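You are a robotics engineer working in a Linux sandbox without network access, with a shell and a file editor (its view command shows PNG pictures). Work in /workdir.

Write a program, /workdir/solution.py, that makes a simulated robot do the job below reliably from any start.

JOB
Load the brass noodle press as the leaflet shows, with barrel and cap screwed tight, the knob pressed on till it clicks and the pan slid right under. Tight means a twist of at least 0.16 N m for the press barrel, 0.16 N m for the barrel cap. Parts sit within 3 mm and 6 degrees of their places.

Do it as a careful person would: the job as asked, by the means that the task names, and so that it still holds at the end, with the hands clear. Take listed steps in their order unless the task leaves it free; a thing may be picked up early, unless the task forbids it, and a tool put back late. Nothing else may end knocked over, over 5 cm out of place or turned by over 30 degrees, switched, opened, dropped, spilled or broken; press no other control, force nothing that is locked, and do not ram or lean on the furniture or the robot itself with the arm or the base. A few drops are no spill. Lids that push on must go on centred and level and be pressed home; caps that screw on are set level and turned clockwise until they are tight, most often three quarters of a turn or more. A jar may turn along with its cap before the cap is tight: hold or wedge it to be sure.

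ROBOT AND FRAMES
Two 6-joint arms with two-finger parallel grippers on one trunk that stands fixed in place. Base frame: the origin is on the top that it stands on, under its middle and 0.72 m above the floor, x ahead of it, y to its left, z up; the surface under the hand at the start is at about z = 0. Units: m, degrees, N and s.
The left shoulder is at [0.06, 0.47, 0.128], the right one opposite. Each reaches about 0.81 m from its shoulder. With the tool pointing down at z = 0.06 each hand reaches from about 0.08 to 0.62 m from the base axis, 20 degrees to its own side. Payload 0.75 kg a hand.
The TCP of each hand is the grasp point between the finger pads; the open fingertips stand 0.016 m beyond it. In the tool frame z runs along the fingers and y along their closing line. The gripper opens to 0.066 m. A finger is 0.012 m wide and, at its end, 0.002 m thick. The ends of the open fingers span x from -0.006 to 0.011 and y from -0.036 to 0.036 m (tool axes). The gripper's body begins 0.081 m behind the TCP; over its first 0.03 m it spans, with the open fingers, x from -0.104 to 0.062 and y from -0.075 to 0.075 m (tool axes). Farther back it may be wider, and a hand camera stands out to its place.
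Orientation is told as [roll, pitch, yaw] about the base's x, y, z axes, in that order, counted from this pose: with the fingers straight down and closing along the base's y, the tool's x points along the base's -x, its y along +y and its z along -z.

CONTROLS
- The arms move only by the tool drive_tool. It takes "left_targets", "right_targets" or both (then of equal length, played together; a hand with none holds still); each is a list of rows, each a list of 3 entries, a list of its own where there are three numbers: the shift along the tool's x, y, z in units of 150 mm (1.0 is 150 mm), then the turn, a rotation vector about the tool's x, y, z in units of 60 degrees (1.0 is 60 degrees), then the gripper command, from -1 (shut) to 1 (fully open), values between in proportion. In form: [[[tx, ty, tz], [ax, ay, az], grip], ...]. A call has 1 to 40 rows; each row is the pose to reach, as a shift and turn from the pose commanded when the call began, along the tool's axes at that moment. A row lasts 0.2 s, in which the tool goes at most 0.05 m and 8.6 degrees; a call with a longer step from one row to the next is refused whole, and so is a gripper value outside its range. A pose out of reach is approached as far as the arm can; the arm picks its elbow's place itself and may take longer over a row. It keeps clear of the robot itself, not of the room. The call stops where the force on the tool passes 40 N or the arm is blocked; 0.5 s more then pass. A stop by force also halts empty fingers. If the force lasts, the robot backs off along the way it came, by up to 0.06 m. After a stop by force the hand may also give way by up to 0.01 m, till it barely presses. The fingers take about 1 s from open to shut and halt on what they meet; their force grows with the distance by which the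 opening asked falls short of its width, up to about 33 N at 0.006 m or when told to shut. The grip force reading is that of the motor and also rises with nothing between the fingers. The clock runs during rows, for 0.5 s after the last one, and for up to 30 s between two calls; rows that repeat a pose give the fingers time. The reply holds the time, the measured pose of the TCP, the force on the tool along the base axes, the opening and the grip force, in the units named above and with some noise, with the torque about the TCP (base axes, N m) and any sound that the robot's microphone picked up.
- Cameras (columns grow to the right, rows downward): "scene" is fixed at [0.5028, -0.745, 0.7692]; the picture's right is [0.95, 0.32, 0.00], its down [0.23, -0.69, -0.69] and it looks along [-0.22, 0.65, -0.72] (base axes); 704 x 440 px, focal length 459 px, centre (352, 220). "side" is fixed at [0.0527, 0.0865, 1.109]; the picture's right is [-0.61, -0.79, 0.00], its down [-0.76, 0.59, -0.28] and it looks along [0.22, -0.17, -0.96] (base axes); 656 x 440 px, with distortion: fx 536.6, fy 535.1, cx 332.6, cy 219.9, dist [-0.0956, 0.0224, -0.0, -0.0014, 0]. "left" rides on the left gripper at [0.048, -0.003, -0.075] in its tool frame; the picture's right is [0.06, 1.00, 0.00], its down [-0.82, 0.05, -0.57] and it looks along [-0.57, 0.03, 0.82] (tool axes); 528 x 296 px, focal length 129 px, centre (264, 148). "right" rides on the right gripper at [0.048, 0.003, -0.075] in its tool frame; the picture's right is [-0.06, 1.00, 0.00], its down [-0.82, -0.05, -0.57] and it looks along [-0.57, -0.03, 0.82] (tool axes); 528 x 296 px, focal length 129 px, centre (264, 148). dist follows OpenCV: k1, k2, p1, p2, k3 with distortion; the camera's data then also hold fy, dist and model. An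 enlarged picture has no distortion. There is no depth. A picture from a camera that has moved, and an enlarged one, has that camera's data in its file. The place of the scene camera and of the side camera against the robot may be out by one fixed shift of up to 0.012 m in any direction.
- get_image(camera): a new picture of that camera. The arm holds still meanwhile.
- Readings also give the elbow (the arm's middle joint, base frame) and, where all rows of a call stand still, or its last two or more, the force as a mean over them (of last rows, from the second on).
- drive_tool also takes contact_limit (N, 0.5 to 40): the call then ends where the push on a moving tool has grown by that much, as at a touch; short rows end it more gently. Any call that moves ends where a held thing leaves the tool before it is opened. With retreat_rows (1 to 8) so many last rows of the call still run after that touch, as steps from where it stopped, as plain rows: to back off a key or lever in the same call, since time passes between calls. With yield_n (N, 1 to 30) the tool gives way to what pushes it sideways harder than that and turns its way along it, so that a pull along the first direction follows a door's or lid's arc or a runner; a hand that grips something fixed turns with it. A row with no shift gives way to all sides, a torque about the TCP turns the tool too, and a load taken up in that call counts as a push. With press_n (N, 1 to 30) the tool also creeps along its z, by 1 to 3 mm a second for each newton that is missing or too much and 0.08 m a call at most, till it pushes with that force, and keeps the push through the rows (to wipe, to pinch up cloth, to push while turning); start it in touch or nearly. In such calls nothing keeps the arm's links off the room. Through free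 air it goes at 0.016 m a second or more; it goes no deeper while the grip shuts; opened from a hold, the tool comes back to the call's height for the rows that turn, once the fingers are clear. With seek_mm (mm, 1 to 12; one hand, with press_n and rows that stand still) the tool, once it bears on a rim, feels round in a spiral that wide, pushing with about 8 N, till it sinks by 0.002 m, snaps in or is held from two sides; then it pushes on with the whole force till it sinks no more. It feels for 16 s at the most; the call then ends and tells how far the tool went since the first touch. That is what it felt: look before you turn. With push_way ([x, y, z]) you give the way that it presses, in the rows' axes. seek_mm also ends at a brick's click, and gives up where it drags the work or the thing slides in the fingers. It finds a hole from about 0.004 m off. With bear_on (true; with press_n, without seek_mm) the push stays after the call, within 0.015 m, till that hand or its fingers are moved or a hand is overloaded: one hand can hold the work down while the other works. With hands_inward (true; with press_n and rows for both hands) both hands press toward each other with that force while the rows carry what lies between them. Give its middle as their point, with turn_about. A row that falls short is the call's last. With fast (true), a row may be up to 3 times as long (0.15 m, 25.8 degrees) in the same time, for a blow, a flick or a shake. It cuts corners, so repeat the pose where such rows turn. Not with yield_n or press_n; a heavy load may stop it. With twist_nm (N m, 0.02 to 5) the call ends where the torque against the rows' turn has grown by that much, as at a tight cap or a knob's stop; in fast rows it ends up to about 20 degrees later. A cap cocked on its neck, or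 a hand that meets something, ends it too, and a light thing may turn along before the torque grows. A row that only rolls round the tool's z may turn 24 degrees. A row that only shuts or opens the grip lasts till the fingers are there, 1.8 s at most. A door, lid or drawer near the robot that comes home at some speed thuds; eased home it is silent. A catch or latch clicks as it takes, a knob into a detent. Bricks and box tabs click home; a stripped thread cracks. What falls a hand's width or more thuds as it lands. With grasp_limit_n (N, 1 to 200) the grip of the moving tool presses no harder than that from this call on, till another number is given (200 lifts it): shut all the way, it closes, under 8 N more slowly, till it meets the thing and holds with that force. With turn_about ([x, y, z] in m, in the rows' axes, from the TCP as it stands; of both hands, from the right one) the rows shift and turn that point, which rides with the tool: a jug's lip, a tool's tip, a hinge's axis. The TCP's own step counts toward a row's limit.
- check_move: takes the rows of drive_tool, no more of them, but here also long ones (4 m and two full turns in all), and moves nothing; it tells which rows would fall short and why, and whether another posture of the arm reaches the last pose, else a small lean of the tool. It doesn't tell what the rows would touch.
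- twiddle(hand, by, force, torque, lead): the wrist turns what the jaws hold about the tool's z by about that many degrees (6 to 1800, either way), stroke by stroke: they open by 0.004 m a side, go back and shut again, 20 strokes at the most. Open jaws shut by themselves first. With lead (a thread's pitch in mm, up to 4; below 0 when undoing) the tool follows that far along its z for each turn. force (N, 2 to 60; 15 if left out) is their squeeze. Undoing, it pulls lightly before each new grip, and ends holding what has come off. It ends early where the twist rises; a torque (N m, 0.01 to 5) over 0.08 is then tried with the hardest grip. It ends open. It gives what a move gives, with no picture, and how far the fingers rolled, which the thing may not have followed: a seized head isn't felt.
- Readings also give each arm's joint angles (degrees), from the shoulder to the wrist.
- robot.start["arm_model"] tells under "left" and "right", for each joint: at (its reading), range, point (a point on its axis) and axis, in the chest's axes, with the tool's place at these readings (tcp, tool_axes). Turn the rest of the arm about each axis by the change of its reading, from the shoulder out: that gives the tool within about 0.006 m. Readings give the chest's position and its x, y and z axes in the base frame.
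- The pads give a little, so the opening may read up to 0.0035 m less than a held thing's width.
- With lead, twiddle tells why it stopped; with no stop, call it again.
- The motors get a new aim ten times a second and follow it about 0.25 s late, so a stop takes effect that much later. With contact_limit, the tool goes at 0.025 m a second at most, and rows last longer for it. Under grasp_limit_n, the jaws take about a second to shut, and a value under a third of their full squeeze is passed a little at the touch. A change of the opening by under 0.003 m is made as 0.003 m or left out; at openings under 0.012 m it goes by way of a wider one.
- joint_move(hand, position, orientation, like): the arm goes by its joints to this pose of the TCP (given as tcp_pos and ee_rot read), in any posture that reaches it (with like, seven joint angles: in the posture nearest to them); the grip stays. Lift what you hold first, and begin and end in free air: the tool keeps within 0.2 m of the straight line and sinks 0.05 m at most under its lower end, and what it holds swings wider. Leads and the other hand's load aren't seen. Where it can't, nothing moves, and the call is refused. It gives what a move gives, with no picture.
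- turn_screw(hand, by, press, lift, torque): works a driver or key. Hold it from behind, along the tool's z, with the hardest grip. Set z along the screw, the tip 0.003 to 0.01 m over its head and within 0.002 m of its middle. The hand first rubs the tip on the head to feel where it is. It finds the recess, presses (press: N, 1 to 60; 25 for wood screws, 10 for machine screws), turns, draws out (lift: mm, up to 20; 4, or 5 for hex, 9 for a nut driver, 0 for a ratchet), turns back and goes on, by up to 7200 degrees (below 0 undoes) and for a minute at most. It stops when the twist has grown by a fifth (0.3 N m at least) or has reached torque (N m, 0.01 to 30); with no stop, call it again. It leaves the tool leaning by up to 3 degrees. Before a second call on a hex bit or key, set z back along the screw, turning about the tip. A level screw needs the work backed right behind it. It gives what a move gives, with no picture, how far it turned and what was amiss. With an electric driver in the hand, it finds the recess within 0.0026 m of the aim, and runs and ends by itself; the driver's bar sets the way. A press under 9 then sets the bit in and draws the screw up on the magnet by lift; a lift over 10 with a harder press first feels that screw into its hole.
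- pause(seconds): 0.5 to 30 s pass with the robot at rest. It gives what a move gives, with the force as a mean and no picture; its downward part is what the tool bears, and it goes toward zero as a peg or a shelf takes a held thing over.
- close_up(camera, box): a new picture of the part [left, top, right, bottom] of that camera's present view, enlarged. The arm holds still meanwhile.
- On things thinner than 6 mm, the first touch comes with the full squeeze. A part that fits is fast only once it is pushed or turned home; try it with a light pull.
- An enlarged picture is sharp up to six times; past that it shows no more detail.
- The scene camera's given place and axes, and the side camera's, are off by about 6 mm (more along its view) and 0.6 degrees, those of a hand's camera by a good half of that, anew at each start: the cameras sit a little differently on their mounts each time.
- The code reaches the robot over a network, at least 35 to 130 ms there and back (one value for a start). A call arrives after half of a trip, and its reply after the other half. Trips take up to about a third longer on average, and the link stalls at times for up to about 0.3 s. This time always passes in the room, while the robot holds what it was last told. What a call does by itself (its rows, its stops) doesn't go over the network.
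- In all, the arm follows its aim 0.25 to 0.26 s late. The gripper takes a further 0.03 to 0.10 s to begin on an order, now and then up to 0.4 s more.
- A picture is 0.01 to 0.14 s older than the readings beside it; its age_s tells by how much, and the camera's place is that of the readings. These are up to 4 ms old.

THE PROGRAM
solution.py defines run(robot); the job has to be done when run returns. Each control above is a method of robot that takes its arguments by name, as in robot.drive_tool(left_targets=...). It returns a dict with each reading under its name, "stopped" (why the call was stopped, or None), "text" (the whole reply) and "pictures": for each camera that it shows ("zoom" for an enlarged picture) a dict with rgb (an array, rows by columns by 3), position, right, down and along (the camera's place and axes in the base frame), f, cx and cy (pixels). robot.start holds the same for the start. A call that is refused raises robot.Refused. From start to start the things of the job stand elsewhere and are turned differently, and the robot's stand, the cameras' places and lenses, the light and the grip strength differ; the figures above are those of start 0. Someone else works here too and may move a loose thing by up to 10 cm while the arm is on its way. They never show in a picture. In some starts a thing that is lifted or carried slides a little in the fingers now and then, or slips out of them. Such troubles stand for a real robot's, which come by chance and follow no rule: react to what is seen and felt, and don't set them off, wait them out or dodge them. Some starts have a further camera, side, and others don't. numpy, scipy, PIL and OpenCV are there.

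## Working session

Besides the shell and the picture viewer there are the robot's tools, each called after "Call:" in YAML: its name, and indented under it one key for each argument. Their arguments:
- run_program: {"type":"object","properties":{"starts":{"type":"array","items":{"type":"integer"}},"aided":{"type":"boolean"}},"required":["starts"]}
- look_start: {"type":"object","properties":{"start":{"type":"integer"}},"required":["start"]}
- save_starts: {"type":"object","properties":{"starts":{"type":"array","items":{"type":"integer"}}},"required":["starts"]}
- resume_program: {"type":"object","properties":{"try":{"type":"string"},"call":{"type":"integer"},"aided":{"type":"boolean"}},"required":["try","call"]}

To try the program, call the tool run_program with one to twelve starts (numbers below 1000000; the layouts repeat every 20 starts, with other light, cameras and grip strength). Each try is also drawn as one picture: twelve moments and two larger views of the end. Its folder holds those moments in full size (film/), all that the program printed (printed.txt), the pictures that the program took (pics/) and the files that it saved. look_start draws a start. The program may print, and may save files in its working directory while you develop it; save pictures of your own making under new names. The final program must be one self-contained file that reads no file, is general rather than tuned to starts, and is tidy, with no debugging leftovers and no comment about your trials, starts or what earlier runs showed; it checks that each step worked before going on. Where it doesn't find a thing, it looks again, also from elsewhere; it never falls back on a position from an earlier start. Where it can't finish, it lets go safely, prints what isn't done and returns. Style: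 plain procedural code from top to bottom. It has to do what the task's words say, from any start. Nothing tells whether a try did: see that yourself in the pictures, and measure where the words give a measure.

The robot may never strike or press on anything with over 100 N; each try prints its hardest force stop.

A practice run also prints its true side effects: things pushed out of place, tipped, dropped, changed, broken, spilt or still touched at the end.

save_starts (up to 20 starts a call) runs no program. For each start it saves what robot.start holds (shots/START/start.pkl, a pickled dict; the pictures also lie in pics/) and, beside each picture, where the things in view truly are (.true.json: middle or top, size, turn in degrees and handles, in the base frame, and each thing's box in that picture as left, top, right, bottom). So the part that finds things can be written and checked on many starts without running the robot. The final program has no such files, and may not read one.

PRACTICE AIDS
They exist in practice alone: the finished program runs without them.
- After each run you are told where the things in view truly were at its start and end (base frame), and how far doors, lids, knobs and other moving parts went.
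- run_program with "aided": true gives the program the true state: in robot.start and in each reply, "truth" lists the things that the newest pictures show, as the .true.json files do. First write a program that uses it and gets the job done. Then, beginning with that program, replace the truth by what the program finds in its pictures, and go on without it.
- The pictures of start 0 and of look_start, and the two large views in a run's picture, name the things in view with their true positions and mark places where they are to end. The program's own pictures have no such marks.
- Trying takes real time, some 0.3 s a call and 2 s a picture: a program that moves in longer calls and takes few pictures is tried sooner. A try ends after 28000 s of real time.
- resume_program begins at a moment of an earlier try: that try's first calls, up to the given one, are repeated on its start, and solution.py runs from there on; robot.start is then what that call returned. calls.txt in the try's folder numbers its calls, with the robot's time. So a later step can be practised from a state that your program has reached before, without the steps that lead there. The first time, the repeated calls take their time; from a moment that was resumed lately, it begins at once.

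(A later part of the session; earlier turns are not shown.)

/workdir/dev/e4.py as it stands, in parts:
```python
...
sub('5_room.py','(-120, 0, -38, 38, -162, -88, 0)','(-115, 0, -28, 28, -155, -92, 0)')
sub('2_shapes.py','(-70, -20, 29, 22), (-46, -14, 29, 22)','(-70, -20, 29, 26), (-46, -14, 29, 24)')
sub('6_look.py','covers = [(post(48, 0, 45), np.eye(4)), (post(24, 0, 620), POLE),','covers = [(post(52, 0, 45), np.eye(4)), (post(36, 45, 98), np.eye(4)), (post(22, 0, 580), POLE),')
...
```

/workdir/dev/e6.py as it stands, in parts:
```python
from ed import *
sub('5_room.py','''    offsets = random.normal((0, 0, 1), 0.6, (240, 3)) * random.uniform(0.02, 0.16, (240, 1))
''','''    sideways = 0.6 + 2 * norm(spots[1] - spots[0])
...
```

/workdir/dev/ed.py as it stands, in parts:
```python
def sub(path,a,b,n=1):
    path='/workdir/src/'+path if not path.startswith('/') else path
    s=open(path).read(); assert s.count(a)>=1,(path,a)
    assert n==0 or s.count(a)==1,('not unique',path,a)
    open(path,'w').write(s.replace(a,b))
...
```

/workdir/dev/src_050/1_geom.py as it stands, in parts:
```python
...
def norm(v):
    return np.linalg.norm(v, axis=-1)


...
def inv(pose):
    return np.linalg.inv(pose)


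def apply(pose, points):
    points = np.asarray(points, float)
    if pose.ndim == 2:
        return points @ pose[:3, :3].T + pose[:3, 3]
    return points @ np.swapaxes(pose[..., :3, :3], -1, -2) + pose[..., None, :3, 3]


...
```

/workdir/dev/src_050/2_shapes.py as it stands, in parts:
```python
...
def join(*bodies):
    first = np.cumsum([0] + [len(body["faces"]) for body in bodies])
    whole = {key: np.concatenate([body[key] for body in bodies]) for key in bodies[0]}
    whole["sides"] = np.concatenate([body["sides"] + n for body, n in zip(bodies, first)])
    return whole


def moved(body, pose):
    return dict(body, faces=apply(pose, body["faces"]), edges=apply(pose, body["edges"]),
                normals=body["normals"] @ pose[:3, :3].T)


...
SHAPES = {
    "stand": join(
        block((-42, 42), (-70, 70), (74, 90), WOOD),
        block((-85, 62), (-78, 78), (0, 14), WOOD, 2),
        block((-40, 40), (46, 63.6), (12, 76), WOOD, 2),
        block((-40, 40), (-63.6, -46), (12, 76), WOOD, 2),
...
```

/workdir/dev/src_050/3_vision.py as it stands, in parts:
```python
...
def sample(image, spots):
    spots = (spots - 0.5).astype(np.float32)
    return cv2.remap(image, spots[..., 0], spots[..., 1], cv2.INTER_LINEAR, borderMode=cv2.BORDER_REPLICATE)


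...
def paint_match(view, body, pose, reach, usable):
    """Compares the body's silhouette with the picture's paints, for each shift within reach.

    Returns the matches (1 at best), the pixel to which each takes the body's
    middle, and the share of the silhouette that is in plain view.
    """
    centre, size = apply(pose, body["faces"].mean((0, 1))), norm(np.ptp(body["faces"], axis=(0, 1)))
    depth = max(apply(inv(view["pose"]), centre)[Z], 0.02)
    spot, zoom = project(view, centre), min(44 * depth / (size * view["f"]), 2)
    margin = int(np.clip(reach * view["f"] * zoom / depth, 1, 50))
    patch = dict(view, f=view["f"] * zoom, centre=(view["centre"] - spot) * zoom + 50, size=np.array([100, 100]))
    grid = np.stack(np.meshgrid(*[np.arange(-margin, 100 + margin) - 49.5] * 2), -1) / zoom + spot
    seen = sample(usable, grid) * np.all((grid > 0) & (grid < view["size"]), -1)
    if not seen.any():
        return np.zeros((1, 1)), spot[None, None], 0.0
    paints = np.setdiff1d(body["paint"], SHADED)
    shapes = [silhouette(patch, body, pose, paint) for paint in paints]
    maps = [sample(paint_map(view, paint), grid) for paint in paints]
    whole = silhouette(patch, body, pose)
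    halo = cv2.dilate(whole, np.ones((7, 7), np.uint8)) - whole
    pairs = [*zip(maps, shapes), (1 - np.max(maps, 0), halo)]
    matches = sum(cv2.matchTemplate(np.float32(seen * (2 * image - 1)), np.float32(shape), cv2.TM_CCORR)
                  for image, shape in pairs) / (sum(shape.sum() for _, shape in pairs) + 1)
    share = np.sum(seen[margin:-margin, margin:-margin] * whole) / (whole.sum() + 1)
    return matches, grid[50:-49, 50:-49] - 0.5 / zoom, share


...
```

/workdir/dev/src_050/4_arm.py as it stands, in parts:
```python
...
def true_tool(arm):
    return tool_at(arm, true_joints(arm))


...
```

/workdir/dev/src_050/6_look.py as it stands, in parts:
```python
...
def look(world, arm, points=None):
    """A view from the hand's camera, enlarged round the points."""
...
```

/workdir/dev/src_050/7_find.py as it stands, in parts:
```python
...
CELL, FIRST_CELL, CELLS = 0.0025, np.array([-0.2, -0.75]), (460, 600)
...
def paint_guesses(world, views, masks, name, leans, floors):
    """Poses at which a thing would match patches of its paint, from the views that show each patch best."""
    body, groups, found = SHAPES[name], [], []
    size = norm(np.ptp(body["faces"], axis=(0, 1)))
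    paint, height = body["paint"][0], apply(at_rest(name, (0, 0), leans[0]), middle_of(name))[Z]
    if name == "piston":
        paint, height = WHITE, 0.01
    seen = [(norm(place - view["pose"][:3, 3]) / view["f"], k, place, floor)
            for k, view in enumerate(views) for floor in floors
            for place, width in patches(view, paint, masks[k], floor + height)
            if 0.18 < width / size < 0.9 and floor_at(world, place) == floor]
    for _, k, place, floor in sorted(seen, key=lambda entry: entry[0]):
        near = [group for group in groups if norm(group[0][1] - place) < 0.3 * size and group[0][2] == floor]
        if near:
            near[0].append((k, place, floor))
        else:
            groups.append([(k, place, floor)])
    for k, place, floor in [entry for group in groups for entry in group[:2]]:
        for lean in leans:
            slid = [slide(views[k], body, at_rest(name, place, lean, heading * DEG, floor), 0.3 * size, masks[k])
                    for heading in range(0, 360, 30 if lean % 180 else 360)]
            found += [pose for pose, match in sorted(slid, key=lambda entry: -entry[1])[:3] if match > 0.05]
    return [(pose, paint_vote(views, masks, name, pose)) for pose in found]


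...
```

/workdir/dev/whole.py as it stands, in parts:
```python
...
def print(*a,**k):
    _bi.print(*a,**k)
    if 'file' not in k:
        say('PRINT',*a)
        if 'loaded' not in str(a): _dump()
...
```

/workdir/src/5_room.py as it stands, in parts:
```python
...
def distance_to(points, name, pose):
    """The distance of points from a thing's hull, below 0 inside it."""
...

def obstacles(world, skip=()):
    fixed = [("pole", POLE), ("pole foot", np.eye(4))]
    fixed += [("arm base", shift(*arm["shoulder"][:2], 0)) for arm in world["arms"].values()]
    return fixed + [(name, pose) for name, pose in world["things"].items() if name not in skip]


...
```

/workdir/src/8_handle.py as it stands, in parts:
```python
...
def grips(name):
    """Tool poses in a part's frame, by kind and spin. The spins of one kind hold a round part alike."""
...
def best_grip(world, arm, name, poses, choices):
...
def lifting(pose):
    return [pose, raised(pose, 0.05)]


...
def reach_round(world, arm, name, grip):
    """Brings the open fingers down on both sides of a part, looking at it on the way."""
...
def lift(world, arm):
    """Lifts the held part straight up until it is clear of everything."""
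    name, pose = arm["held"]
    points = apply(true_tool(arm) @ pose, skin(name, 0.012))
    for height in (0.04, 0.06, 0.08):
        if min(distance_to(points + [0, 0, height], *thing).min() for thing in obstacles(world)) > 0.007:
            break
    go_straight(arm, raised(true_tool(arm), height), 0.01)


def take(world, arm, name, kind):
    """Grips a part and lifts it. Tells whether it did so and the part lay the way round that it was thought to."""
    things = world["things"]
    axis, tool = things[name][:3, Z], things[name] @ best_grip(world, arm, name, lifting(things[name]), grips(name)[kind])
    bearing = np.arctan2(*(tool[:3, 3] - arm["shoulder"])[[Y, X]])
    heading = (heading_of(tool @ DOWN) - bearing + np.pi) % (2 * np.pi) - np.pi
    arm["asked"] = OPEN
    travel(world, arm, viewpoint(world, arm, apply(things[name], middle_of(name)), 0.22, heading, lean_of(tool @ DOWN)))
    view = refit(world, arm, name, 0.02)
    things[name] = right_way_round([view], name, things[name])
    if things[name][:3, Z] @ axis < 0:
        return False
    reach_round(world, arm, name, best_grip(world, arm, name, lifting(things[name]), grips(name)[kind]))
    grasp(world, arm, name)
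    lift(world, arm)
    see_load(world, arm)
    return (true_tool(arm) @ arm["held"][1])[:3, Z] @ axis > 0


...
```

```bash
cd /workdir && cat src/9_job.py; cat dev/hooks.py dev/whole.py dev/dbg.py
```

```text
# ---------------------------------------------------------------- fitting parts together

# Heights of a part's foot over the table: where it must be centred, where it comes to rest, where it ends.
HEIGHTS = {"die cup": (0.097, 0.09, 0.09), "dough": (0.107, 0.0932, 0.0932), "barrel": (0.099, 0.096, 0.09),
           "piston": (0.17, 0.138, 0.138), "cap": (0.17, 0.1668, 0.1608), "knob": (0.226, 0.2156, 0.2134)}
ROD_TIP, CAP_HOLE, CAP_TOP, PITCH = 0.088, 0.0115, 0.0164, 0.002


def press_so_far(world):
    """The stand and the parts fitted to it, as one body in the stand's frame."""
    things = world["things"]
    return join(SHAPES["stand"], *[moved(SHAPES[name], inv(things["stand"]) @ things[name]) for name in world["fitted"]])


def views_of_work(world, arm, points, alone=False):
    """Views of points at the press, each camera set right by the press's outline. The hand's own comes first."""
    stand, press, other = world["things"]["stand"], press_so_far(world), other_arm(world, arm)
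    others, views = bodies(world, ["stand", *world["fitted"]]), [look(world, arm, points)]
    if not alone:
        views += [] if is_parked(other) else [look(world, other, points)]
        views += [look_fixed(world, camera, points) for camera in world["cameras"]]
    for view in views:
        found = fit([view], press, stand, [0.002] * 3 + [0.006] * 3, 0.003, others, shift(*np.mean(points, 0)))
        view["sure"] = found["score"] > 0.35 and found["count"] > 15
        view["error"] = stand @ inv(found["pose"]) if view["sure"] else np.eye(4)
        view["pose"] = view["error"] @ view["pose"]
        view["covers"] = [(body, view["error"] @ pose) for body, pose in view["covers"]]
    return views[:1] + [view for view in views[1:] if view["sure"]]


def hand_error(world, arm, name):
    """Where the hand truly is against where its joints tell, as seen on a part at the press."""
    return views_of_work(world, arm, corners(name, world["things"][name], 0.04), alone=True)[0]["error"]


def aim(world, arm, pose):
    """Looks at the held part and the press together; returns the tool pose that would give the part a pose."""
    name, held = arm["held"]
    points = np.concatenate([corners(name, true_tool(arm) @ held, 0.01), corners(name, pose, 0.025)])
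    own, *rest = views_of_work(world, arm, points)
    error = own["error"]
    fit_load(world, arm, [own, *rest] if own["sure"] else [own], error @ true_tool(arm))
    if rest and not own["sure"]:
        told = true_tool(arm) @ arm["held"][1]
        found = fit(rest, load_shape(arm), told, [0.004, 0.004, 0.002] + [0.01] * 3, 0.005, bodies(world, [name]))
        error = found["pose"] @ inv(told) if found["score"] > 0.35 else error
    return inv(error) @ tool_for(arm, pose, error @ true_tool(arm))


def lowered(world, arm, height):
    """The world as it will be once the arm has brought the held part's foot down to a height."""
    tool = raised(true_tool(arm), height - (true_tool(arm) @ arm["held"][1])[Z, 3])
    return dict(world, arms={**world["arms"], arm["hand"]: dict(arm, read=joints_for(arm, tool) - arm["offsets"])})


def watch(world, arm):
    """Gives the other hand's camera a side view of the place for the held part, where it can have one."""
    watcher, (gate, rest, _) = other_arm(world, arm), HEIGHTS[arm["held"][0]]
    try:
        place = viewpoint(lowered(world, arm, rest), watcher, on_axis(world, gate)[:3, 3], 0.26, tilt=49 * DEG)
        travel(world, watcher, place)
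    except Setback:
        park(world, watcher)


def enter(world, arm, gate, depth, short):
    """Centres the held part over a gate and lowers it by depth beyond; it may stay short of that by so much.

    The last tries aim a little off, in the direction that the hand's camera judges worst.
    """
    name, ahead = arm["held"][0], unit(np.cross(true_tool(arm)[:3, Y], [0, 0, 1]))
    for nudge in (0, 0, 0.0012, -0.0012):
        place = shift(*nudge * ahead) @ gate
        goal = aim(world, arm, place)
        go_straight(arm, raised(goal, 0.012), 0.008)
        creep(arm, raised(goal, 0.006), arm["held"][1][:3, 3], step=0.003)
        goal = aim(world, arm, place)
        creep(arm, raised(goal, -depth), arm["held"][1][:3, 3], depth)
        goal = aim(world, arm, place)
        reached = inv(goal @ arm["held"][1]) @ true_tool(arm) @ arm["held"][1]
        if reached[Z, 3] < short - depth and lean_of(reached) < 8 * DEG:
            return
        go_straight(arm, raised(goal, 0.02), 0.008)
    raise Setback(f"the {name} does not go into its place")


def on_axis(world, height):
    return raised(world["things"]["stand"], height)


def rod_tip(world):
    return shift(*apply(world["things"]["piston"], [0, 0, ROD_TIP]))


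def nearest_arm(world):
    return min(world["arms"].values(), key=lambda arm: norm(arm["shoulder"] - world["things"]["stand"][:3, 3]))


def inspect(world, arm, name, guesses):
    """Measures where a part at the press is, and tells whether it shows. The first guess has the benefit of the doubt."""
    views = views_of_work(world, arm, corners(name, guesses[0], 0.025))
    spread = [0.003, 0.003, 0.0005, 0.003, 0.003, 0.03] if name == "pan" else [0.003, 0.003, 0.004, 0.06, 0.06, 0.03]
    fits = [fit(views, SHAPES[name], pose, spread, 0.004, bodies(world, [name])) for pose in guesses]
    found = max(fits, key=lambda entry: entry["score"] + 0.08 * (entry is fits[0]))
    if found["score"] > 0.35:
        world["things"][name] = right_way_round(views, name, found["pose"])
    return found["score"] > 0.35


def place_at_press(world, name):
    """A part's foot in the stand's frame."""
    return (inv(world["things"]["stand"]) @ world["things"][name])[:3, 3]


def is_seated(world, name, highest):
    """Tells whether a part stands on the press's axis, at most so high."""
    place = place_at_press(world, name)
    return (norm(place[:2]) < 0.0035 and HEIGHTS[name][2] - 0.004 < place[Z] < highest
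            and lean_of(world["things"][name]) < 6 * DEG)


def check_seat(world, arm, name, height, play):
    shows = inspect(world, arm, name, [on_axis(world, height), world["things"][name]])
    if not shows or not is_seated(world, name, height + play):
        raise Setback(f"the {name} does not seem to sit in its place")


def put_in(world, name):
    """Brings a part to the press, lowers it into its place and lets go."""
    gate, rest, _ = HEIGHTS[name]
    if is_seated(world, name, rest + 0.004):
        return
    top = {"barrel": HEIGHTS["piston"][1], "cap": HEIGHTS["knob"][0]}.get(name, gate)
    arm = fetch(world, name, [on_axis(world, rest), on_axis(world, top + 0.022)])
    watch(world, arm)
    if name == "barrel":
        enter(world, arm, on_axis(world, top - 0.008), 0.008, 0.005)
    if name == "cap":
        enter(world, arm, raised(rod_tip(world), -CAP_HOLE), 0.012, 0.006)
    if name in ("dough", "piston"):
        enter(world, arm, on_axis(world, gate), gate - rest - 0.002, 0.003)
    else:
        enter(world, arm, on_axis(world, gate), gate - rest + 0.002, 0.006 if name == "die cup" else 0.004)
    let_go(world, arm)
    check_seat(world, arm, name, rest, 0.004)


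def screw(world, name):
    """Turns a part that rests on its thread clockwise, stroke by stroke, until it is tight."""
    _, rest, end = HEIGHTS[name]
    axis, arm = world["things"]["stand"][:3, 3], nearest_arm(world)
    bearing = np.arctan2(*(axis - arm["shoulder"])[[Y, X]])
    top, grip = 2 * middle_of(name)[Z], {"barrel": 0.054, "cap": 0.007}[name]
    park(world, other_arm(world, arm))
    arm["asked"] = OPEN
    travel(world, arm, hand_pose(*axis[:2], rest + top + 0.03, bearing, 15 * DEG))
    back = inv(hand_error(world, arm, name))
    go_straight(arm, back @ hand_pose(*axis[:2], rest + grip + 0.01, bearing), 0.01)
    twist, firm, turned = 0.0, 0.0, 0.0
    for stroke in range(7):
        roll(arm, -160 * DEG - arm["command"][5])
        height = max(rest - 0.0017 * stroke, end) + grip
        goal = back @ hand_pose(*axis[:2], height, heading_of(true_tool(arm) @ DOWN))
        go_straight(arm, raised(goal, 0.007), 0.01)
        creep(arm, goal, np.zeros(3), step=0.003)
        set_grip(arm, 0)
        while arm["command"][5] < 150 * DEG and twist < 0.45 and firm < 40 * DEG:
            step = 15 * DEG if twist < 0.18 else 3 * DEG
            twist, turned = roll(arm, step), turned + step
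            firm = firm + step if twist > 0.27 else 0.0
        set_grip(arm, OPEN)
        if twist >= 0.45 or firm >= 40 * DEG:
            break
    roll(arm, -arm["command"][5])
    go_straight(arm, back @ hand_pose(*axis[:2], rest + top + 0.04, bearing, 15 * DEG), 0.01)
    if twist < 0.27:
        raise Setback(f"the {name} does not get tight")
    if turned < 0.85 * (rest - end) / PITCH * 2 * np.pi:
        check_seat(world, arm, name, end, 0.0025)
    world["things"][name] = on_axis(world, end)


def hold_rod(world, arm):
    """Grips the piston's rod with the fingers lying on the cap, so that a push on the rod spares the dough."""
    cap, later = world["things"]["cap"], lowered(world, other_arm(world, arm), HEIGHTS["knob"][2])
    choices = hand_pose(0, 0, CAP_TOP + 0.009, SPINS, np.array([[-75], [-67.5], [75]]) * DEG) @ shift(*-PAD)
    later["things"] = {name: pose for name, pose in world["things"].items() if name != "piston"}
    tool = cap @ best_grip(later, arm, "cap", [cap, raised(cap, 0.005)], choices)
    arm["asked"] = open_width("piston")
    travel(world, arm, raised(tool @ shift(0, 0, -0.07), 0.005))
    for distance in (0.03, 0):
        back = inv(hand_error(world, arm, "cap"))
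        close_in(arm, raised(back @ tool @ shift(0, 0, -distance), 0.003))
    go_straight(arm, raised(back @ tool, -0.009), 0.005, free=False)
    set_grip(arm, 0)
    if abs(arm["opening"] + 0.001 - GRIPS["piston"][1]) > 0.003:
        raise Setback("the fingers missed the rod")


def sight_rod(world, arm):
    """Measures how the rod leans in the cap's hole."""
    upright, hole = world["things"]["piston"], raised(world["things"]["cap"], CAP_TOP)
    views = views_of_work(world, arm, corners("piston", upright, 0.02))
    spread = [0.0005, 0.0005, 0.001, 0.02, 0.02, 0.01]
    found = fit(views, SHAPES["piston"], upright, spread, 0.003, bodies(world, ["piston"]), hole)
    if found["score"] > 0.35:
        world["things"]["piston"] = found["pose"]


def leave_rod(arm):
    relax(arm)
    set_grip(arm, open_width("piston"))
    go_straight(arm, raised(true_tool(arm), 0.005), 0.005, free=False)
    go_straight(arm, true_tool(arm) @ shift(0, 0, -0.06), 0.012)


def press_knob(world, name):
    """Sets the knob on the rod and presses it until it clicks, while the other hand holds the rod."""
    gate, rest, end = HEIGHTS[name]
    world["things"]["piston"] = on_axis(world, HEIGHTS["piston"][2])
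    arm = fetch(world, name, [on_axis(world, end), on_axis(world, gate + 0.022)])
    holder = other_arm(world, arm)
    hold_rod(world, holder)
    sight_rod(world, holder)
    enter(world, arm, rod_tip(world), gate - rest, 0.004)
    joints, begin = true_joints(arm), true_tool(arm)
    for force in range(14, 64, 4):
        reply = push(arm, joints, np.array([0, 0, -force]))
        if any(sound in str(reply.get("heard")) for sound in ("snap", "click")):
            break
        if force == 62 or reply["stopped"] or (begin - true_tool(arm))[Z, 3] > 0.012:
            raise Setback("the knob did not click")
    relax(arm)
    release(world, arm)
    world["things"][name] = raised(rod_tip(world), end - gate)
    world["fitted"].add(name)
    go_straight(arm, raised(true_tool(arm), 0.035), 0.01)
    leave_rod(holder)
    park(world, holder)


# The pan's x in the stand's frame: where it may first be let go, where again, and at the back stop.
PAN_STOPS = [-0.0597, -0.0277, -0.0037]


def pan_track(world, first=-np.inf, last=PAN_STOPS[-1]):
    """Poses of the pan from in front of the stand up to the back stop, or a stretch of them.

    The track swerves where the robot's pole is in the way.
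    """
    stand, rim = world["things"]["stand"], skin("pan", 0.004)
    rim = rim[rim[:, Z] > 0.036] * [1, 1, 0.5]
    track, side, yaw = [], 0, 0
    for x in np.arange(PAN_STOPS[-1], max(first - 0.006, -0.15), -0.008):
        sides, yaws = np.mgrid[side - 10:side + 11, yaw - 6:yaw + 7].reshape(2, -1)
        poses = stand @ shift(x, sides * MM, 0.014) @ turn(Z, yaws * DEG)
        legs = distance_to(apply(poses, rim), "stand", stand).min(1)
        pole = distance_to(apply(poses, rim), "pole foot", np.eye(4)).min(1)
        cost = np.maximum(1 - legs / 0.003, 0) ** 2 + np.maximum(1 - pole / 0.012, 0) ** 2
        k = np.argmin(cost + 0.002 * abs(sides) + 0.004 * abs(yaws))
        track, side, yaw = [poses[k]] * int(x < last + 0.001) + track, sides[k], yaws[k]
        if distance_to(apply(raised(poses[k], 0.045), rim), "stand", stand).min() > 0.009:
            break
    return track


def guide(world, arm, track):
    """Leads the held pan through poses as far as it will go.

    Returns the true joint angles at the beginning and at each pose that it has reached.
    """
    error, trail = aim(world, arm, track[0]) @ arm["held"][1] @ inv(track[0]), [true_joints(arm)]
    for pose in track:
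        for _ in range(5):
            make_up(arm, error @ pose @ inv(arm["held"][1]))
            off = (inv(error @ pose) @ true_tool(arm) @ arm["held"][1])[:3, 3]
            if (off[X] > -0.002 and abs(off[Y]) < 0.002) or norm(arm["force"]) > 18:
                break
        if off[X] < -0.004 or norm(arm["force"]) > 18:
            relax(arm)
            break
        trail.append(true_joints(arm))
    return trail


def enter_pan(world):
    """Carries the pan to the stand and brings its front half in between the legs. Returns the arm."""
    *track, last = pan_track(world, last=PAN_STOPS[0])
    track = [raised(pose, 0.01) for pose in [*track, last]] + [raised(last, 0.002)]
    arm = fetch(world, "pan", [*track[::-1], raised(track[0], 0.025)])
    close_in(arm, raised(aim(world, arm, track[0]), 0.008))
    for side in (0, -0.004, 0.004):
        trial = [pose @ shift(0, side * ramp(k, len(track) - 2, 3), 0) for k, pose in enumerate(track)]
        close_in(arm, aim(world, arm, trial[0]))
        trail = guide(world, arm, trial)
        if len(trail) >= len(trial):
            return arm
        follow(arm, trail[::-1], 0.01, free=False)
    raise Setback("the pan jams between the legs")


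def take_handle(world, track):
    """Grips the handle of the pan that lies in the stand, in a way that suits the track ahead. Returns the arm."""
    choices = np.array([shift(-along, 0, 0.004) @ grips("pan") for along in (0, 0.01, 0.02)])
    way = [*track[::-1], raised(track[0], 0.05)]
    arm = min(world["arms"].values(), key=lambda arm: effort(world, arm, "pan", way, choices).min())
    park(world, other_arm(world, arm))
    reach_round(world, arm, "pan", best_grip(world, arm, "pan", way, choices))
    grasp(world, arm, "pan")
    return arm


< truncated lines 315-318 >
...urn PAN_STOPS[0] - 0.015 < x < 0.02 and abs(y) < 0.015 and 0.008 < z < 0.03


def on_plate(world, pose):
    """The pose of a pan that has come down on the stand's plate."""
    return raised(levelled(pose), 0.014 - pose[Z, 3])


def slide_pan(world, name):
    """Slides the pan under the press, right up to the back stop."""
    seat = world["things"]["stand"] @ shift(PAN_STOPS[-1], 0, 0.014)
    arm, x = None, place_at_press(world, name)[X]
    if not pan_is_in(world, world["things"][name]):
        arm, x = enter_pan(world), PAN_STOPS[0]
    for stop in [stop for stop in PAN_STOPS[1:-1] if stop > x + 0.005] + PAN_STOPS[-1:]:
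        track, x = pan_track(world, min(x, stop), stop), stop
        if arm is not None and not np.isfinite(effort(world, arm, name, track, holds(arm)).min()):
            let_go(world, arm)
        if arm is None or arm["held"] is None:
            arm = take_handle(world, track)
        guide(world, arm, track)
    go_straight(arm, raised(aim(world, arm, seat), 0.008), 0.008, free=False)
    creep(arm, raised(aim(world, arm, seat), -0.002), arm["held"][1][:3, 3], 0.002)
    let_go(world, arm)
    shows = inspect(world, arm, name, [on_plate(world, world["things"][name]), seat])
    x, y, _ = place_at_press(world, name)
    if not shows or np.hypot(min(x - PAN_STOPS[-1], 0), y) > 0.0022:
        raise Setback("the pan does not seem to be right under the press")


# ---------------------------------------------------------------- the job

def back_off(world, arm):
    """Brings a hand into free air. It lets go of a pan that is between the legs."""
    if arm["held"] and arm["held"][0] == "pan" and pan_is_in(world, true_tool(arm) @ arm["held"][1]):
        release(world, arm)
    if arm["held"]:
        lift(world, arm)
    else:
        set_grip(arm, max(arm["asked"], arm["opening"] + 0.025))
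        go_straight(arm, raised(true_tool(arm), 0.01) @ shift(0, 0, -0.045), 0.01, free=False)
    reset_command(arm)


def clear_hands(world):
    """After a setback, frees the hands, puts down what they hold and parks them."""
    for arm in world["arms"].values():
        if has_lost(arm):
            name, pose = arm["held"]
            world["things"][name], arm["held"] = true_tool(arm) @ pose, None
    busy = [arm for arm in world["arms"].values() if arm["held"] or not is_parked(arm)]
    for arm in busy:
        relax(arm)
    for arm in sorted(busy, key=lambda arm: arm["held"] is None):
        back_off(world, arm)
    for arm in sorted(busy, key=lambda arm: arm["held"] is not None):
        if arm["held"]:
            put_aside(world, arm)
        park(world, arm)


def find_again(world, name):
    """Finds out where a part is now: at the press if it was there last, else anywhere."""
    last, guesses = world["things"].get(name), []
    if last is not None and name == "pan" and pan_is_in(world, last):
        guesses = [on_plate(world, last)]
    if last is not None and name != "pan" and norm(place_at_press(world, name)[:2]) < 0.015:
        gate, rest, end = HEIGHTS[name]
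        guesses = [on_axis(world, height) for height in (rest, end, gate)]
    arm = nearest_arm(world)
    for heading in (0, 45, -45) if guesses else ():
        travel(world, arm, viewpoint(world, arm, apply(guesses[0], middle_of(name)), 0.19, heading * DEG, 42 * DEG))
        if inspect(world, arm, name, guesses):
            return
    park(world, arm)
    survey(world, [name], fallen=True)
    if name not in world["things"]:
        raise Setback(f"the {name} is nowhere to be seen")


STEPS = [("die cup", [put_in]), ("dough", [put_in]), ("barrel", [put_in, screw]), ("piston", [put_in]),
         ("cap", [put_in, screw]), ("knob", [press_knob]), ("pan", [slide_pan])]


def fit_part(world, name, actions):
    """Does one step of the leaflet, trying again after setbacks. From the second on, it shuns the grip that failed."""
    world["shunned"] = []
    for attempt in range(8):
        try:
            if attempt > 0:
                clear_hands(world)
            if name not in world["fitted"]:
                if attempt > 0 or name not in world["things"]:
                    find_again(world, name)
                for action in actions:
                    action(world, name)
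            world["fitted"].add(name)
            return
        except (Setback, world["robot"].Refused) as trouble:
            print(f"Setback: {trouble}.")
            if attempt > 0:
                world["shunned"] += world["last_grip"]
    raise Setback(f"the {name} could not be fitted")


def run(robot):
    world = new_world(robot)
    try:
        get_bearings(world)
        survey(world, ["leaflet", "colander", "barrel", "cap", "die cup", "knob", "saucer", "dough", "pan", "piston"])
        for name, actions in STEPS:
            fit_part(world, name, actions)
        park_both(world)
        print("The press is loaded.")
        return
    except (Setback, robot.Refused) as trouble:
        print(f"Stopping: {trouble}. Not fitted:", ", ".join(name for name in PARTS if name not in world["fitted"]))
    for _ in range(3):
        try:
            return clear_hands(world)
        except (Setback, robot.Refused) as trouble:
            print(f"The hands are not clear: {trouble}.")


# ================= development hooks (not part of the final program)
import traceback as _tb, os as _os, pickle as _pickle, sys as _sys, time as _time, copy as _copy
_sys.path.insert(0, '/workdir/dev')
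from load import overlay as _overlay
np.set_printoptions(precision=2, suppress=True, linewidth=200)
_state = dict(calls=0, clock=0.0, n=0, truth={}, views=[])

class _Robot:
    def __init__(self, robot): self._r = robot; self.start = robot.start; self.Refused = robot.Refused; _note(robot.start)
    def __getattr__(self, name):
        f = getattr(self._r, name)
        def g(**k):
            _state['calls'] += 1
            try: r = f(**k)
            except self.Refused as e:
                _state['calls'] -= 1; say('  REFUSED', name, str(k)[:300], [s.name for s in _tb.extract_stack(limit=9)]); raise
            _note(r)
            if r.get('stopped') or (name in ('drive_tool', 'joint_move') and _odd(r)):
                say('  <%s> %s' % (name, _short(r)))
            return r
        return g
def _odd(r):
    return [l for l in r['text'].split('\n') if l.strip() and not l.startswith(('left_', 'right_', 'chest', 'clock', 'truth', 'left joints allow', 'right joints allow', 'stops so far'))]
def _short(r):
    return ' | '.join(_odd(r))[:500] + (' STOPPED' if r.get('stopped') else '') + ' keys=%s' % [k for k in r if not k.startswith(('left', 'right', 'chest', 'clock', 'truth', 'text', 'pictures', 'stop'))]
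def _note(r):
    _state['clock'] = r.get('clock', _state['clock'])
    for t in r.get('truth') or []: _state['truth'][t['name']] = t
def say(*a):
    with open('log.txt', 'a') as f: print('[%d %.0fs]' % (_state['calls'], _state['clock']), *a, file=f)
def snap(view, items, tag, others=()):
    _state['n'] += 1
    im = _overlay(globals(), view, items, 2 if view['size'][0] < 600 else 1.5, others)
    cv2.imwrite('ov_%03d_%s.jpg' % (_state['n'], tag.replace(' ', '_')), im, [cv2.IMWRITE_JPEG_QUALITY, 88])
def slim(view):
    return dict(view, rgb=view['rgb'].astype(np.float16), maps={})
def checkpoint(world, tag):
    w = dict(world, robot=None, arms={h: dict(a, robot=None) for h, a in world['arms'].items()})
    start = {k: v for k, v in world['robot'].start.items()}
    _pickle.dump((w, _state['calls'], start), open('ck_%s.pkl' % tag.replace(' ', '_'), 'wb')); say('checkpoint', tag)
def restore(robot, path):
    w, _state['calls'], robot.start = _pickle.load(open(path, 'rb'))
    w['robot'] = robot; w['fitted'] = set(w['fitted']); w.setdefault('overviews', 1); w.setdefault('shunned', []); w.setdefault('last_grip', [])
    for a in w['arms'].values(): a['robot'] = robot; a.setdefault('force', np.zeros(3))
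    return w
# ---- whole-run harness
import builtins as _bi, collections as _col, traceback as _tb
_NAMES={"die cup":"die cup","dough":"pandan dough","barrel":"press barrel","piston":"piston","cap":"barrel cap","knob":"push knob","pan":"catch pan"}
_ring=_col.deque(maxlen=10)
_fit2=fit
def fit(views,body,pose,spread,reach,others=(),pivot=None):
    f=_fit2(views,body,pose,spread,reach,others,pivot)
    name=[n for n in SHAPES if SHAPES[n] is body]
    _ring.append((views[:3],body,f['pose'],others,'%d_%s_%02d'%(_state['calls'],name[0] if name else 'work',100*f['score'])))
    return f
def _dump():
    for views,body,pose,others,tag in list(_ring):
        if 'work' in tag and len(views)==1 and len(body['faces'])>600 and _ring[-1][4]!=tag and not tag.startswith(str(_state['calls']-2)): continue
        for v in views: snap(v,[(body,pose)],tag,others)
    _ring.clear()
def print(*a,**k):
    _bi.print(*a,**k)
    if 'file' not in k:
        say('PRINT',*a)
        if 'loaded' not in str(a): _dump()
def _truth(name):
    t=_state['truth'].get(_NAMES[name]); return t and (t['centre'],t.get('tilt'),t.get('yaw'))
_fit_part=fit_part
def fit_part(world,name,actions):
    if name in world['fitted']: return
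    _world[0]=world; _tag[0]=_TAG
    say('=====',name,'cpu %.0f'%_time.process_time())
    _fit_part(world,name,actions)
    say('DONE',name,'truth',_truth(name)); checkpoint(world,name)
_inspect=inspect
def inspect(world,arm,name,guesses):
    r=_inspect(world,arm,name,guesses); say('INSPECT',name,r,place_at_press(world,name)*1000,'%.1f'%(lean_of(world['things'][name])/DEG),'truth',_truth(name)); return r
_grasp=grasp
def grasp(world,arm,name):
    P=world['things'][name]; m=middle_of(name) if name!='pan' else [-0.024,0,0.02]
    try: _grasp(world,arm,name)
    finally: say('GRASP',name,arm['hand'],'opening %.1f'%(arm['opening']*1000),'est',(inv(world['things']['stand'])@P@shift(*m))[:3,3]*1000,'truth',_truth(name),'tilt %.0f'%(lean_of(true_tool(arm)@DOWN)/DEG))
_roll=roll; _tw=[]
def roll(arm,angle):
    t=_roll(arm,angle)
    if arm['asked']==0: _tw.append((angle,t))
    elif _tw: say('  stroke %.0f deg, twist max %.2f last'%(sum(a for a,_ in _tw)/DEG,max(t for _,t in _tw)),np.array([t for _,t in _tw[-5:]])); _tw.clear()
    return t
_push=push
def push(arm,joints,force):
    r=_push(arm,joints,force); say('  push',force,'read',r[arm['hand']+'_ft_force'],r.get('heard'),'z %.1f'%(true_tool(arm)[2,3]*1000)); return r
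_survey=survey; _gb=get_bearings; _nw=new_world
def survey(world,names,**k):
    if _RESUME and len(names)>5: return
    _tag[0]=0; _survey(world,names,**k); _tag[0]=_TAG
    say('SURVEY',{n:(np.round(apply(world['things'][n],middle_of(n))*1000).tolist(),round(lean_of(world['things'][n])/DEG)) if n in world['things'] else None for n in names},'stand',world['things']['stand'][:2,3]*1000)
    if len(names)>5: checkpoint(world,'survey')
def get_bearings(world):
    if not _RESUME: _gb(world); checkpoint(world,'bearings')
def new_world(robot):
    return restore(robot,_RESUME) if _RESUME else _nw(robot)
_RESUME=None; _TAG=1
_run=run
def run(robot):
    try: _run(_Robot(robot))
    except Exception:
        say(_tb.format_exc()); _dump(); raise
    say('END cpu %.0f'%_time.process_time())
_vow=views_of_work; _last_views=[None]
def views_of_work(world,arm,*a,**k):
    v=_vow(world,arm,*a,**k); _last_views[0]=v; return v
_aim=aim
def aim(world,arm,pose):
    r=_aim(world,arm,pose); name=arm['held'][0]; S=world['things']['stand']
    P=inv(S)@_last_views[0][0]['error']@true_tool(arm)@arm['held'][1]
    t=_state['truth'].get(_NAMES[name]); ax=np.array([round((S[0,3]-0.03)/0.05)*0.05+0.03,round(S[1,3]/0.05)*0.05,0])
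    m=middle_of(name) if name!='pan' else [-0.024,0,0.02]
    c=np.array(t['centre'])-ax if t else np.zeros(3)
    say('AIM',name,'views',len(_last_views[0]),'est',apply(P,m)*1000,'%.1f'%(lean_of(P)/DEG),'true',c*1000,t and t.get('tilt'),'rod',(np.array(_state['truth']['piston']['centre'])-ax)*1000 if name in('knob','cap') else '')
    return r
_sr=sight_rod
def sight_rod(world,arm):
    _sr(world,arm); say('ROD tip',(inv(world['things']['stand'])@rod_tip(world))[:3,3]*1000,'lean %.1f'%(lean_of(world['things']['piston'])/DEG),'truth',_truth('piston'))
_watch=watch
def watch(world,arm):
    _watch(world,arm); o=other_arm(world,arm); say('WATCH',o['hand'],'parked' if is_parked(o) else 'tilt %.0f'%(lean_of(true_tool(o)@DOWN)/DEG),(inv(world['things']['stand'])@true_tool(o))[:3,3]*1000)
_fit=fit
_tag=[None]
def fit(views,body,pose,spread,reach,others=(),pivot=None):
    f=_fit(views,body,pose,spread,reach,others,pivot)
    if _tag[0]:
        name=[n for n in SHAPES if SHAPES[n] is body]
        name=name[0] if name else 'work'
        m=np.zeros(3) if name in SHAPES else apply(inv(pose),pivot[:3,3]) if pivot is not None else RING
        say(' fit',name,'%.2f n%d'%(f['score'],f['count']),'moved',(apply(f['pose'],m)-apply(pose,m))*1000,to_vector(f['pose']@inv(pose))[3:]/DEG,'sd',np.sqrt(np.diag(np.linalg.inv(f['known'])))*np.r_[[1000]*3,[1/DEG]*3])
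        if _tag[0]>1:
            for v in views: snap(v,[(body,f['pose'])],name,others)
    return f
_steer=steer
def steer(arm,move,point):
    r=_steer(arm,move,point)
    if _tag[0] and _goal[0] is not None:
        g=_goal[0]; say('   steer',np.array(move)*1000,'->',(apply(true_tool(arm),point)-apply(g,point))*1000,'rot',to_vector(true_tool(arm)@inv(g))[3:]/DEG,'Fz %.0f'%r[arm['hand']+'_ft_force'][2])
    return r
_creep=creep; _goal=[None]
def creep(arm,goal,point,*a,**k):
    _goal[0]=goal if _verbose[0] else None; n=_state['calls']; m0=(apply(true_tool(arm),point)-apply(goal,point))*1000
    r=_creep(arm,goal,point,*a,**k)
    say('  creep',m0,'->',(apply(true_tool(arm),point)-apply(goal,point))*1000,'rot',to_vector(true_tool(arm)@inv(goal))[3:]/DEG,'in',_state['calls']-n,'elbow %.0f'%(true_joints(arm)[2]/DEG))
    return r
_verbose=[0]
_plan=plan
def plan(world,name,poses):
    t=_time.process_time(); arm,kind,rest=_plan(world,name,poses)
    say('PLAN',name,arm['hand'],kind,TILTS[kind%len(TILTS)]/DEG,None if rest is None else (rest[:3,3],lean_of(rest)/DEG),'%.1fs'%(_time.process_time()-t))
    return arm,kind,rest
_drive=drive
def drive(arm,commands,**k):
    r=_drive(arm,commands,**k)
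    if _verbose[0]>1 and arm['held']:
        P=inv(_world[0]['things']['stand'])@true_tool(arm)@arm['held'][1]
        say('   at',P[:3,3]*1000,to_vector(P)[3:]/DEG,r[arm['hand']+'_ft_force'])
    return r
_world=[None]

_gc=guess_command
def guess_command(arm):
    st=[s.name for s in _tb.extract_stack(limit=9)][:-1]
    if arm['command'] is not None and 'reset_command' not in st: say('  RESYNC',arm['hand'],(arm['command']-arm['read']-lead(arm,arm['read'],0))/DEG,arm['force'],'at',true_tool(arm)[:3,3]*1000,st)
    _gc(arm)

_rwr=right_way_round
def right_way_round(views,name,pose):
    r=_rwr(views,name,pose)
    if name in HOLES: say('ENDS',name,'lean %.0f'%(lean_of(pose)/DEG),['%.2f'%max(holes_seen(v,name,e) for v in views) for e in (pose,end_for_end(name,pose))],'FLIP' if r is not pose else '')
    return r
```

```bash
cd /workdir && cp -r src dev/src_053 && awk 'length>120{print FILENAME": "FNR": "length": "$0}' src/*.py; cat dev/ed.py; sed -n 305,322p src/9_job.py
```

```text
src/7_find.py: 28: 122:     return spots, np.uint8(np.all((spots > 0) & (spots < view["size"]), -1) & (near[..., Z] > 0.03)) * sample(mask, spots)
src/7_find.py: 65: 123:                     cv2.line(stencil, *np.round(ends / CELL + half).astype(int).tolist(), (-np.cos(twice), -np.sin(twice)))
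src/7_find.py: 141: 121:     return norm(apply(one, points) - apply(other, points)).max() < 0.2 * norm(np.ptp(SHAPES[name]["faces"], axis=(0, 1)))
src/7_find.py: 200: 128:             views += [look(world, arm, apply(true_tool(arm), [(u, v * k, 0.225) for u in (0.11, -0.12) for v in (-0.06, 0.33)]))
src/8_handle.py: 76: 121:     return [place for place in places if min(distance_to(apply(place, points), *thing).min() for thing in others) > 0.02]
src/8_handle.py: 186: 122:     axis, tool = things[name][:3, Z], things[name] @ best_grip(world, arm, name, lifting(things[name]), grips(name)[kind])
src/9_job.py: 14: 121:     return join(SHAPES["stand"], *[moved(SHAPES[name], inv(things["stand"]) @ things[name]) for name in world["fitted"]])
src/9_job.py: 102: 122:     """Measures where a part at the press is, and tells whether it shows. The first guess has the benefit of the doubt."""
def sub(path,a,b,n=1):
    path='/workdir/src/'+path if not path.startswith('/') else path
    s=open(path).read(); assert s.count(a)>=1,(path,a)
    assert n==0 or s.count(a)==1,('not unique',path,a)
    open(path,'w').write(s.replace(a,b))
def redef(path,name,text):
    import re
    path='/workdir/src/'+path
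    s=open(path).read()
    m=re.search(r'^def %s\(.*?(?=^\S|\Z)'%name,s,re.S|re.M)
    m=re.compile(r'^def %s\(.*?\n(?=\n\n\S|\Z)'%name,re.S|re.M).search(s); assert m,name
    new=text.strip('\n')+'\n' if text.strip() else ''
    s=s[:m.start()]+new+(s[m.end():] if new else s[m.end():].lstrip('\n'))
    open(path,'w').write(s)
    """Grips the handle of the pan that lies in the stand, in a way that suits the track ahead. Returns the arm."""
    choices = np.array([shift(-along, 0, 0.004) @ grips("pan") for along in (0, 0.01, 0.02)])
    way = [*track[::-1], raised(track[0], 0.05)]
    arm = min(world["arms"].values(), key=lambda arm: effort(world, arm, "pan", way, choices).min())
    park(world, other_arm(world, arm))
    reach_round(world, arm, "pan", best_grip(world, arm, "pan", way, choices))
    grasp(world, arm, "pan")
    return arm


def pan_is_in(world, pose):
    """Tells whether a pan at this pose is in between the legs."""
    x, y, z = (inv(world["things"]["stand"]) @ pose)[:3, 3]
    return PAN_STOPS[0] - 0.015 < x < 0.02 and abs(y) < 0.015 and 0.008 < z < 0.03


def on_plate(world, pose):
    """The pose of a pan that has come down on the stand's plate."""
```

```bash
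cd /workdir/dev && cat > e1.py <<'EOF'
from ed import *
sub('7_find.py','''    return spots, np.uint8(np.all((spots > 0) & (spots < view["size"]), -1) & (near[..., Z] > 0.03)) * sample(mask, spots)
''','''    inside = np.all((spots > 0) & (spots < view["size"]), -1) & (near[..., Z] > 0.03)
    return spots, np.uint8(inside) * sample(mask, spots)
''')
sub('7_find.py','''                    cv2.line(stencil, *np.round(ends / CELL + half).astype(int).tolist(), (-np.cos(twice), -np.sin(twice)))
''','''                    first, last = np.round(ends / CELL + half).astype(int).tolist()
                    cv2.line(stencil, first, last, (-np.cos(twice), -np.sin(twice)))
''')
sub('7_find.py','''    return norm(apply(one, points) - apply(other, points)).max() < 0.2 * norm(np.ptp(SHAPES[name]["faces"], axis=(0, 1)))
''','''    return norm(apply(one, points) - apply(other, points)).max() < 0.2 * size_of(SHAPES[name])
''')
sub('7_find.py','''    size = norm(np.ptp(body["faces"], axis=(0, 1)))
''','''    size = size_of(body)
''')
sub('3_vision.py','''norm(np.ptp(body["faces"], axis=(0, 1)))''','''size_of(body)''')
sub('2_shapes.py','''def moved(body, pose):''','''def size_of(body):
    return norm(np.ptp(body["faces"], axis=(0, 1)))


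def moved(body, pose):''')
sub('7_find.py','''            views += [look(world, arm, apply(true_tool(arm), [(u, v * k, 0.225) for u in (0.11, -0.12) for v in (-0.06, 0.33)]))
                      for k in (-1, 1)]
''','''            half = np.array([(u, v, 0.225) for u in (0.11, -0.12) for v in (-0.06, 0.33)])
            views += [look(world, arm, apply(true_tool(arm), half * [1, side, 1])) for side in (-1, 1)]
''')
sub('8_handle.py','''    return [place for place in places if min(distance_to(apply(place, points), *thing).min() for thing in others) > 0.02]
''','''    return [place for place in places if least_gap(apply(place, points), others) > 0.02]
''')
sub('8_handle.py','''        if min(distance_to(points + [0, 0, height], *thing).min() for thing in obstacles(world)) > 0.007:
''','''        if least_gap(points + [0, 0, height], obstacles(world)) > 0.007:
''')
sub('5_room.py','''def obstacles(world, skip=()):''','''def least_gap(points, things):
    return min(distance_to(points, *thing).min() for thing in things)


def obstacles(world, skip=()):''')
sub('8_handle.py','''    things = world["things"]
    axis, tool = things[name][:3, Z], things[name] @ best_grip(world, arm, name, lifting(things[name]), grips(name)[kind])
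''','''    things, choices = world["things"], grips(name)[kind]
    axis, tool = things[name][:3, Z], things[name] @ best_grip(world, arm, name, lifting(things[name]), choices)
''')
sub('8_handle.py','''    reach_round(world, arm, name, best_grip(world, arm, name, lifting(things[name]), grips(name)[kind]))
''','''    reach_round(world, arm, name, best_grip(world, arm, name, lifting(things[name]), choices))
''')
sub('9_job.py','''    things = world["things"]
    return join(SHAPES["stand"], *[moved(SHAPES[name], inv(things["stand"]) @ things[name]) for name in world["fitted"]])
''','''    things, into = world["things"], inv(world["things"]["stand"])
    return join(SHAPES["stand"], *[moved(SHAPES[name], into @ things[name]) for name in world["fitted"]])
''')
sub('9_job.py','''    """Measures where a part at the press is, and tells whether it shows. The first guess has the benefit of the doubt."""
''','''    """Measures where a part at the press is, favouring the first guess, and tells whether it shows."""
''')
EOF
python3 e1.py && cat > noside.py <<'EOF'
_run_ns=run
def run(robot):
    robot.start['pictures'].pop('side',None)
    _run_ns(robot)
EOF
cd /workdir && awk 'length>120{print FILENAME": "FNR": "length": "$0}' src/*.py; ./build.sh dev/dbg.py dev/whole.py dev/noside.py; python3 - <<'EOF'
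import re,glob
s=''.join(open(f).read() for f in sorted(glob.glob('/workdir/src/*.py')))
for n in re.findall(r'^def (\w+)',s,re.M)+re.findall(r'^([A-Z_]+) =',s,re.M):
    if len(re.findall(r'\b%s\b'%n,s))<2: print('unused',n)
EOF
```

```text
unused run
```

Call:
run_program:
  starts: [78,79,62]
  aided: true

```text
start 78: the program ran to its end; ended at 785 s after 795 calls; force stops 0; side effects: none; picture: runs/054_start78/film.png
truly, at the start (base frame, m): die cup middle [0.171, 0.103, 0.009], turned 44.0 degrees; pandan dough middle [0.079, 0.155, 0.023], turned 1.0 degrees; piston middle [0.187, -0.037, 0.044], turned 39.0 degrees; catch pan middle [0.424, -0.401, 0.02], turned -76.0 degrees; press barrel middle [0.42, 0.178, 0.026], turned 74.0 degrees; barrel cap middle [0.201, -0.2, 0.009], turned 164.0 degrees; push knob middle [0.297, -0.16, 0.016], turned -103.0 degrees; flat dough saucer middle [0.24, 0.3, 0.003], turned -90.0 degrees; leaflet middle [0.612, 0.0, 0.133], turned -92.0 degrees
truly, at the end (base frame, m): die cup middle [0.33, 0.0, 0.099], turned 57.0 degrees; pandan dough middle [0.33, 0.0, 0.116], turned 39.0 degrees; piston middle [0.33, 0.0, 0.182], turned 27.0 degrees; catch pan middle [0.3, -0.001, 0.034], turned -88.0 degrees; press barrel middle [0.33, 0.0, 0.13], turned 66.0 degrees; barrel cap middle [0.33, 0.0, 0.169], turned 157.0 degrees; push knob middle [0.33, 0.0, 0.23], turned -115.0 degrees; flat dough saucer middle [0.24, 0.3, 0.003], turned -90.0 degrees
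Setback: the cap slipped out of the fingers.
The press is loaded.

start 79: the program ran to its end; ended at 900 s after 882 calls; force stops 0; side effects: none; picture: runs/054_start79/film.png
truly, at the start (base frame, m): die cup middle [0.423, 0.276, 0.009], turned 58.0 degrees; pandan dough middle [0.267, 0.191, 0.023], turned 31.0 degrees; piston middle [0.382, -0.132, 0.044], turned 103.0 degrees; catch pan middle [0.279, -0.416, 0.02], turned -9.0 degrees; press barrel middle [0.42, 0.07, 0.026], turned 96.0 degrees; barrel cap middle [0.171, -0.067, 0.009], turned 78.0 degrees; push knob middle [0.309, -0.223, 0.016], turned 0.0 degrees; flat dough saucer middle [0.24, 0.3, 0.003], turned -90.0 degrees; leaflet middle [0.621, 0.029, 0.133], turned -84.0 degrees
truly, at the end (base frame, m): die cup middle [0.33, 0.0, 0.099], turned 25.0 degrees; pandan dough middle [0.329, -0.001, 0.116], turned 24.0 degrees; piston middle [0.33, 0.0, 0.182], turned 119.0 degrees; catch pan middle [0.3, 0.001, 0.034], turned -90.0 degrees; press barrel middle [0.33, 0.0, 0.13], turned 141.0 degrees; barrel cap middle [0.33, 0.0, 0.169], turned 101.0 degrees; push knob middle [0.33, 0.0, 0.23], turned 6.0 degrees; flat dough saucer middle [0.24, 0.3, 0.003], turned -90.0 degrees
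Setback: the die cup is not where it was.
Setback: the die cup is not where it was.
The press is loaded.

start 62: the program ran to its end; ended at 824 s after 797 calls; force stops 0; side effects: none; picture: runs/054_start62/film.png
truly, at the start (base frame, m): die cup middle [0.16, 0.015, 0.009], turned -82.0 degrees; pandan dough middle [0.336, 0.281, 0.023], turned 105.0 degrees; piston middle [0.132, -0.195, 0.044], turned 1.0 degrees; catch pan middle [0.414, -0.344, 0.02], turned 8.0 degrees; press barrel middle [0.321, 0.177, 0.026], turned 78.0 degrees; barrel cap middle [0.217, -0.149, 0.009], turned -159.0 degrees; push knob middle [0.334, -0.193, 0.016], turned 24.0 degrees; flat dough saucer middle [0.24, 0.3, 0.003], turned -90.0 degrees; leaflet middle [0.565, 0.0, 0.133], turned -91.0 degrees
truly, at the end (base frame, m): die cup middle [0.33, 0.0, 0.099], turned -100.0 degrees; pandan dough middle [0.33, -0.001, 0.116], turned 85.0 degrees; piston middle [0.331, 0.0, 0.182], turned -14.0 degrees; catch pan middle [0.301, 0.0, 0.034], turned -91.0 degrees; press barrel middle [0.33, 0.0, 0.13], turned 31.0 degrees; barrel cap middle [0.33, 0.0, 0.169], turned -127.0 degrees; push knob middle [0.331, 0.0, 0.23], turned -17.0 degrees; flat dough saucer middle [0.24, 0.3, 0.003], turned -90.0 degrees
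Setback: the knob is not where it was.
The press is loaded.
```

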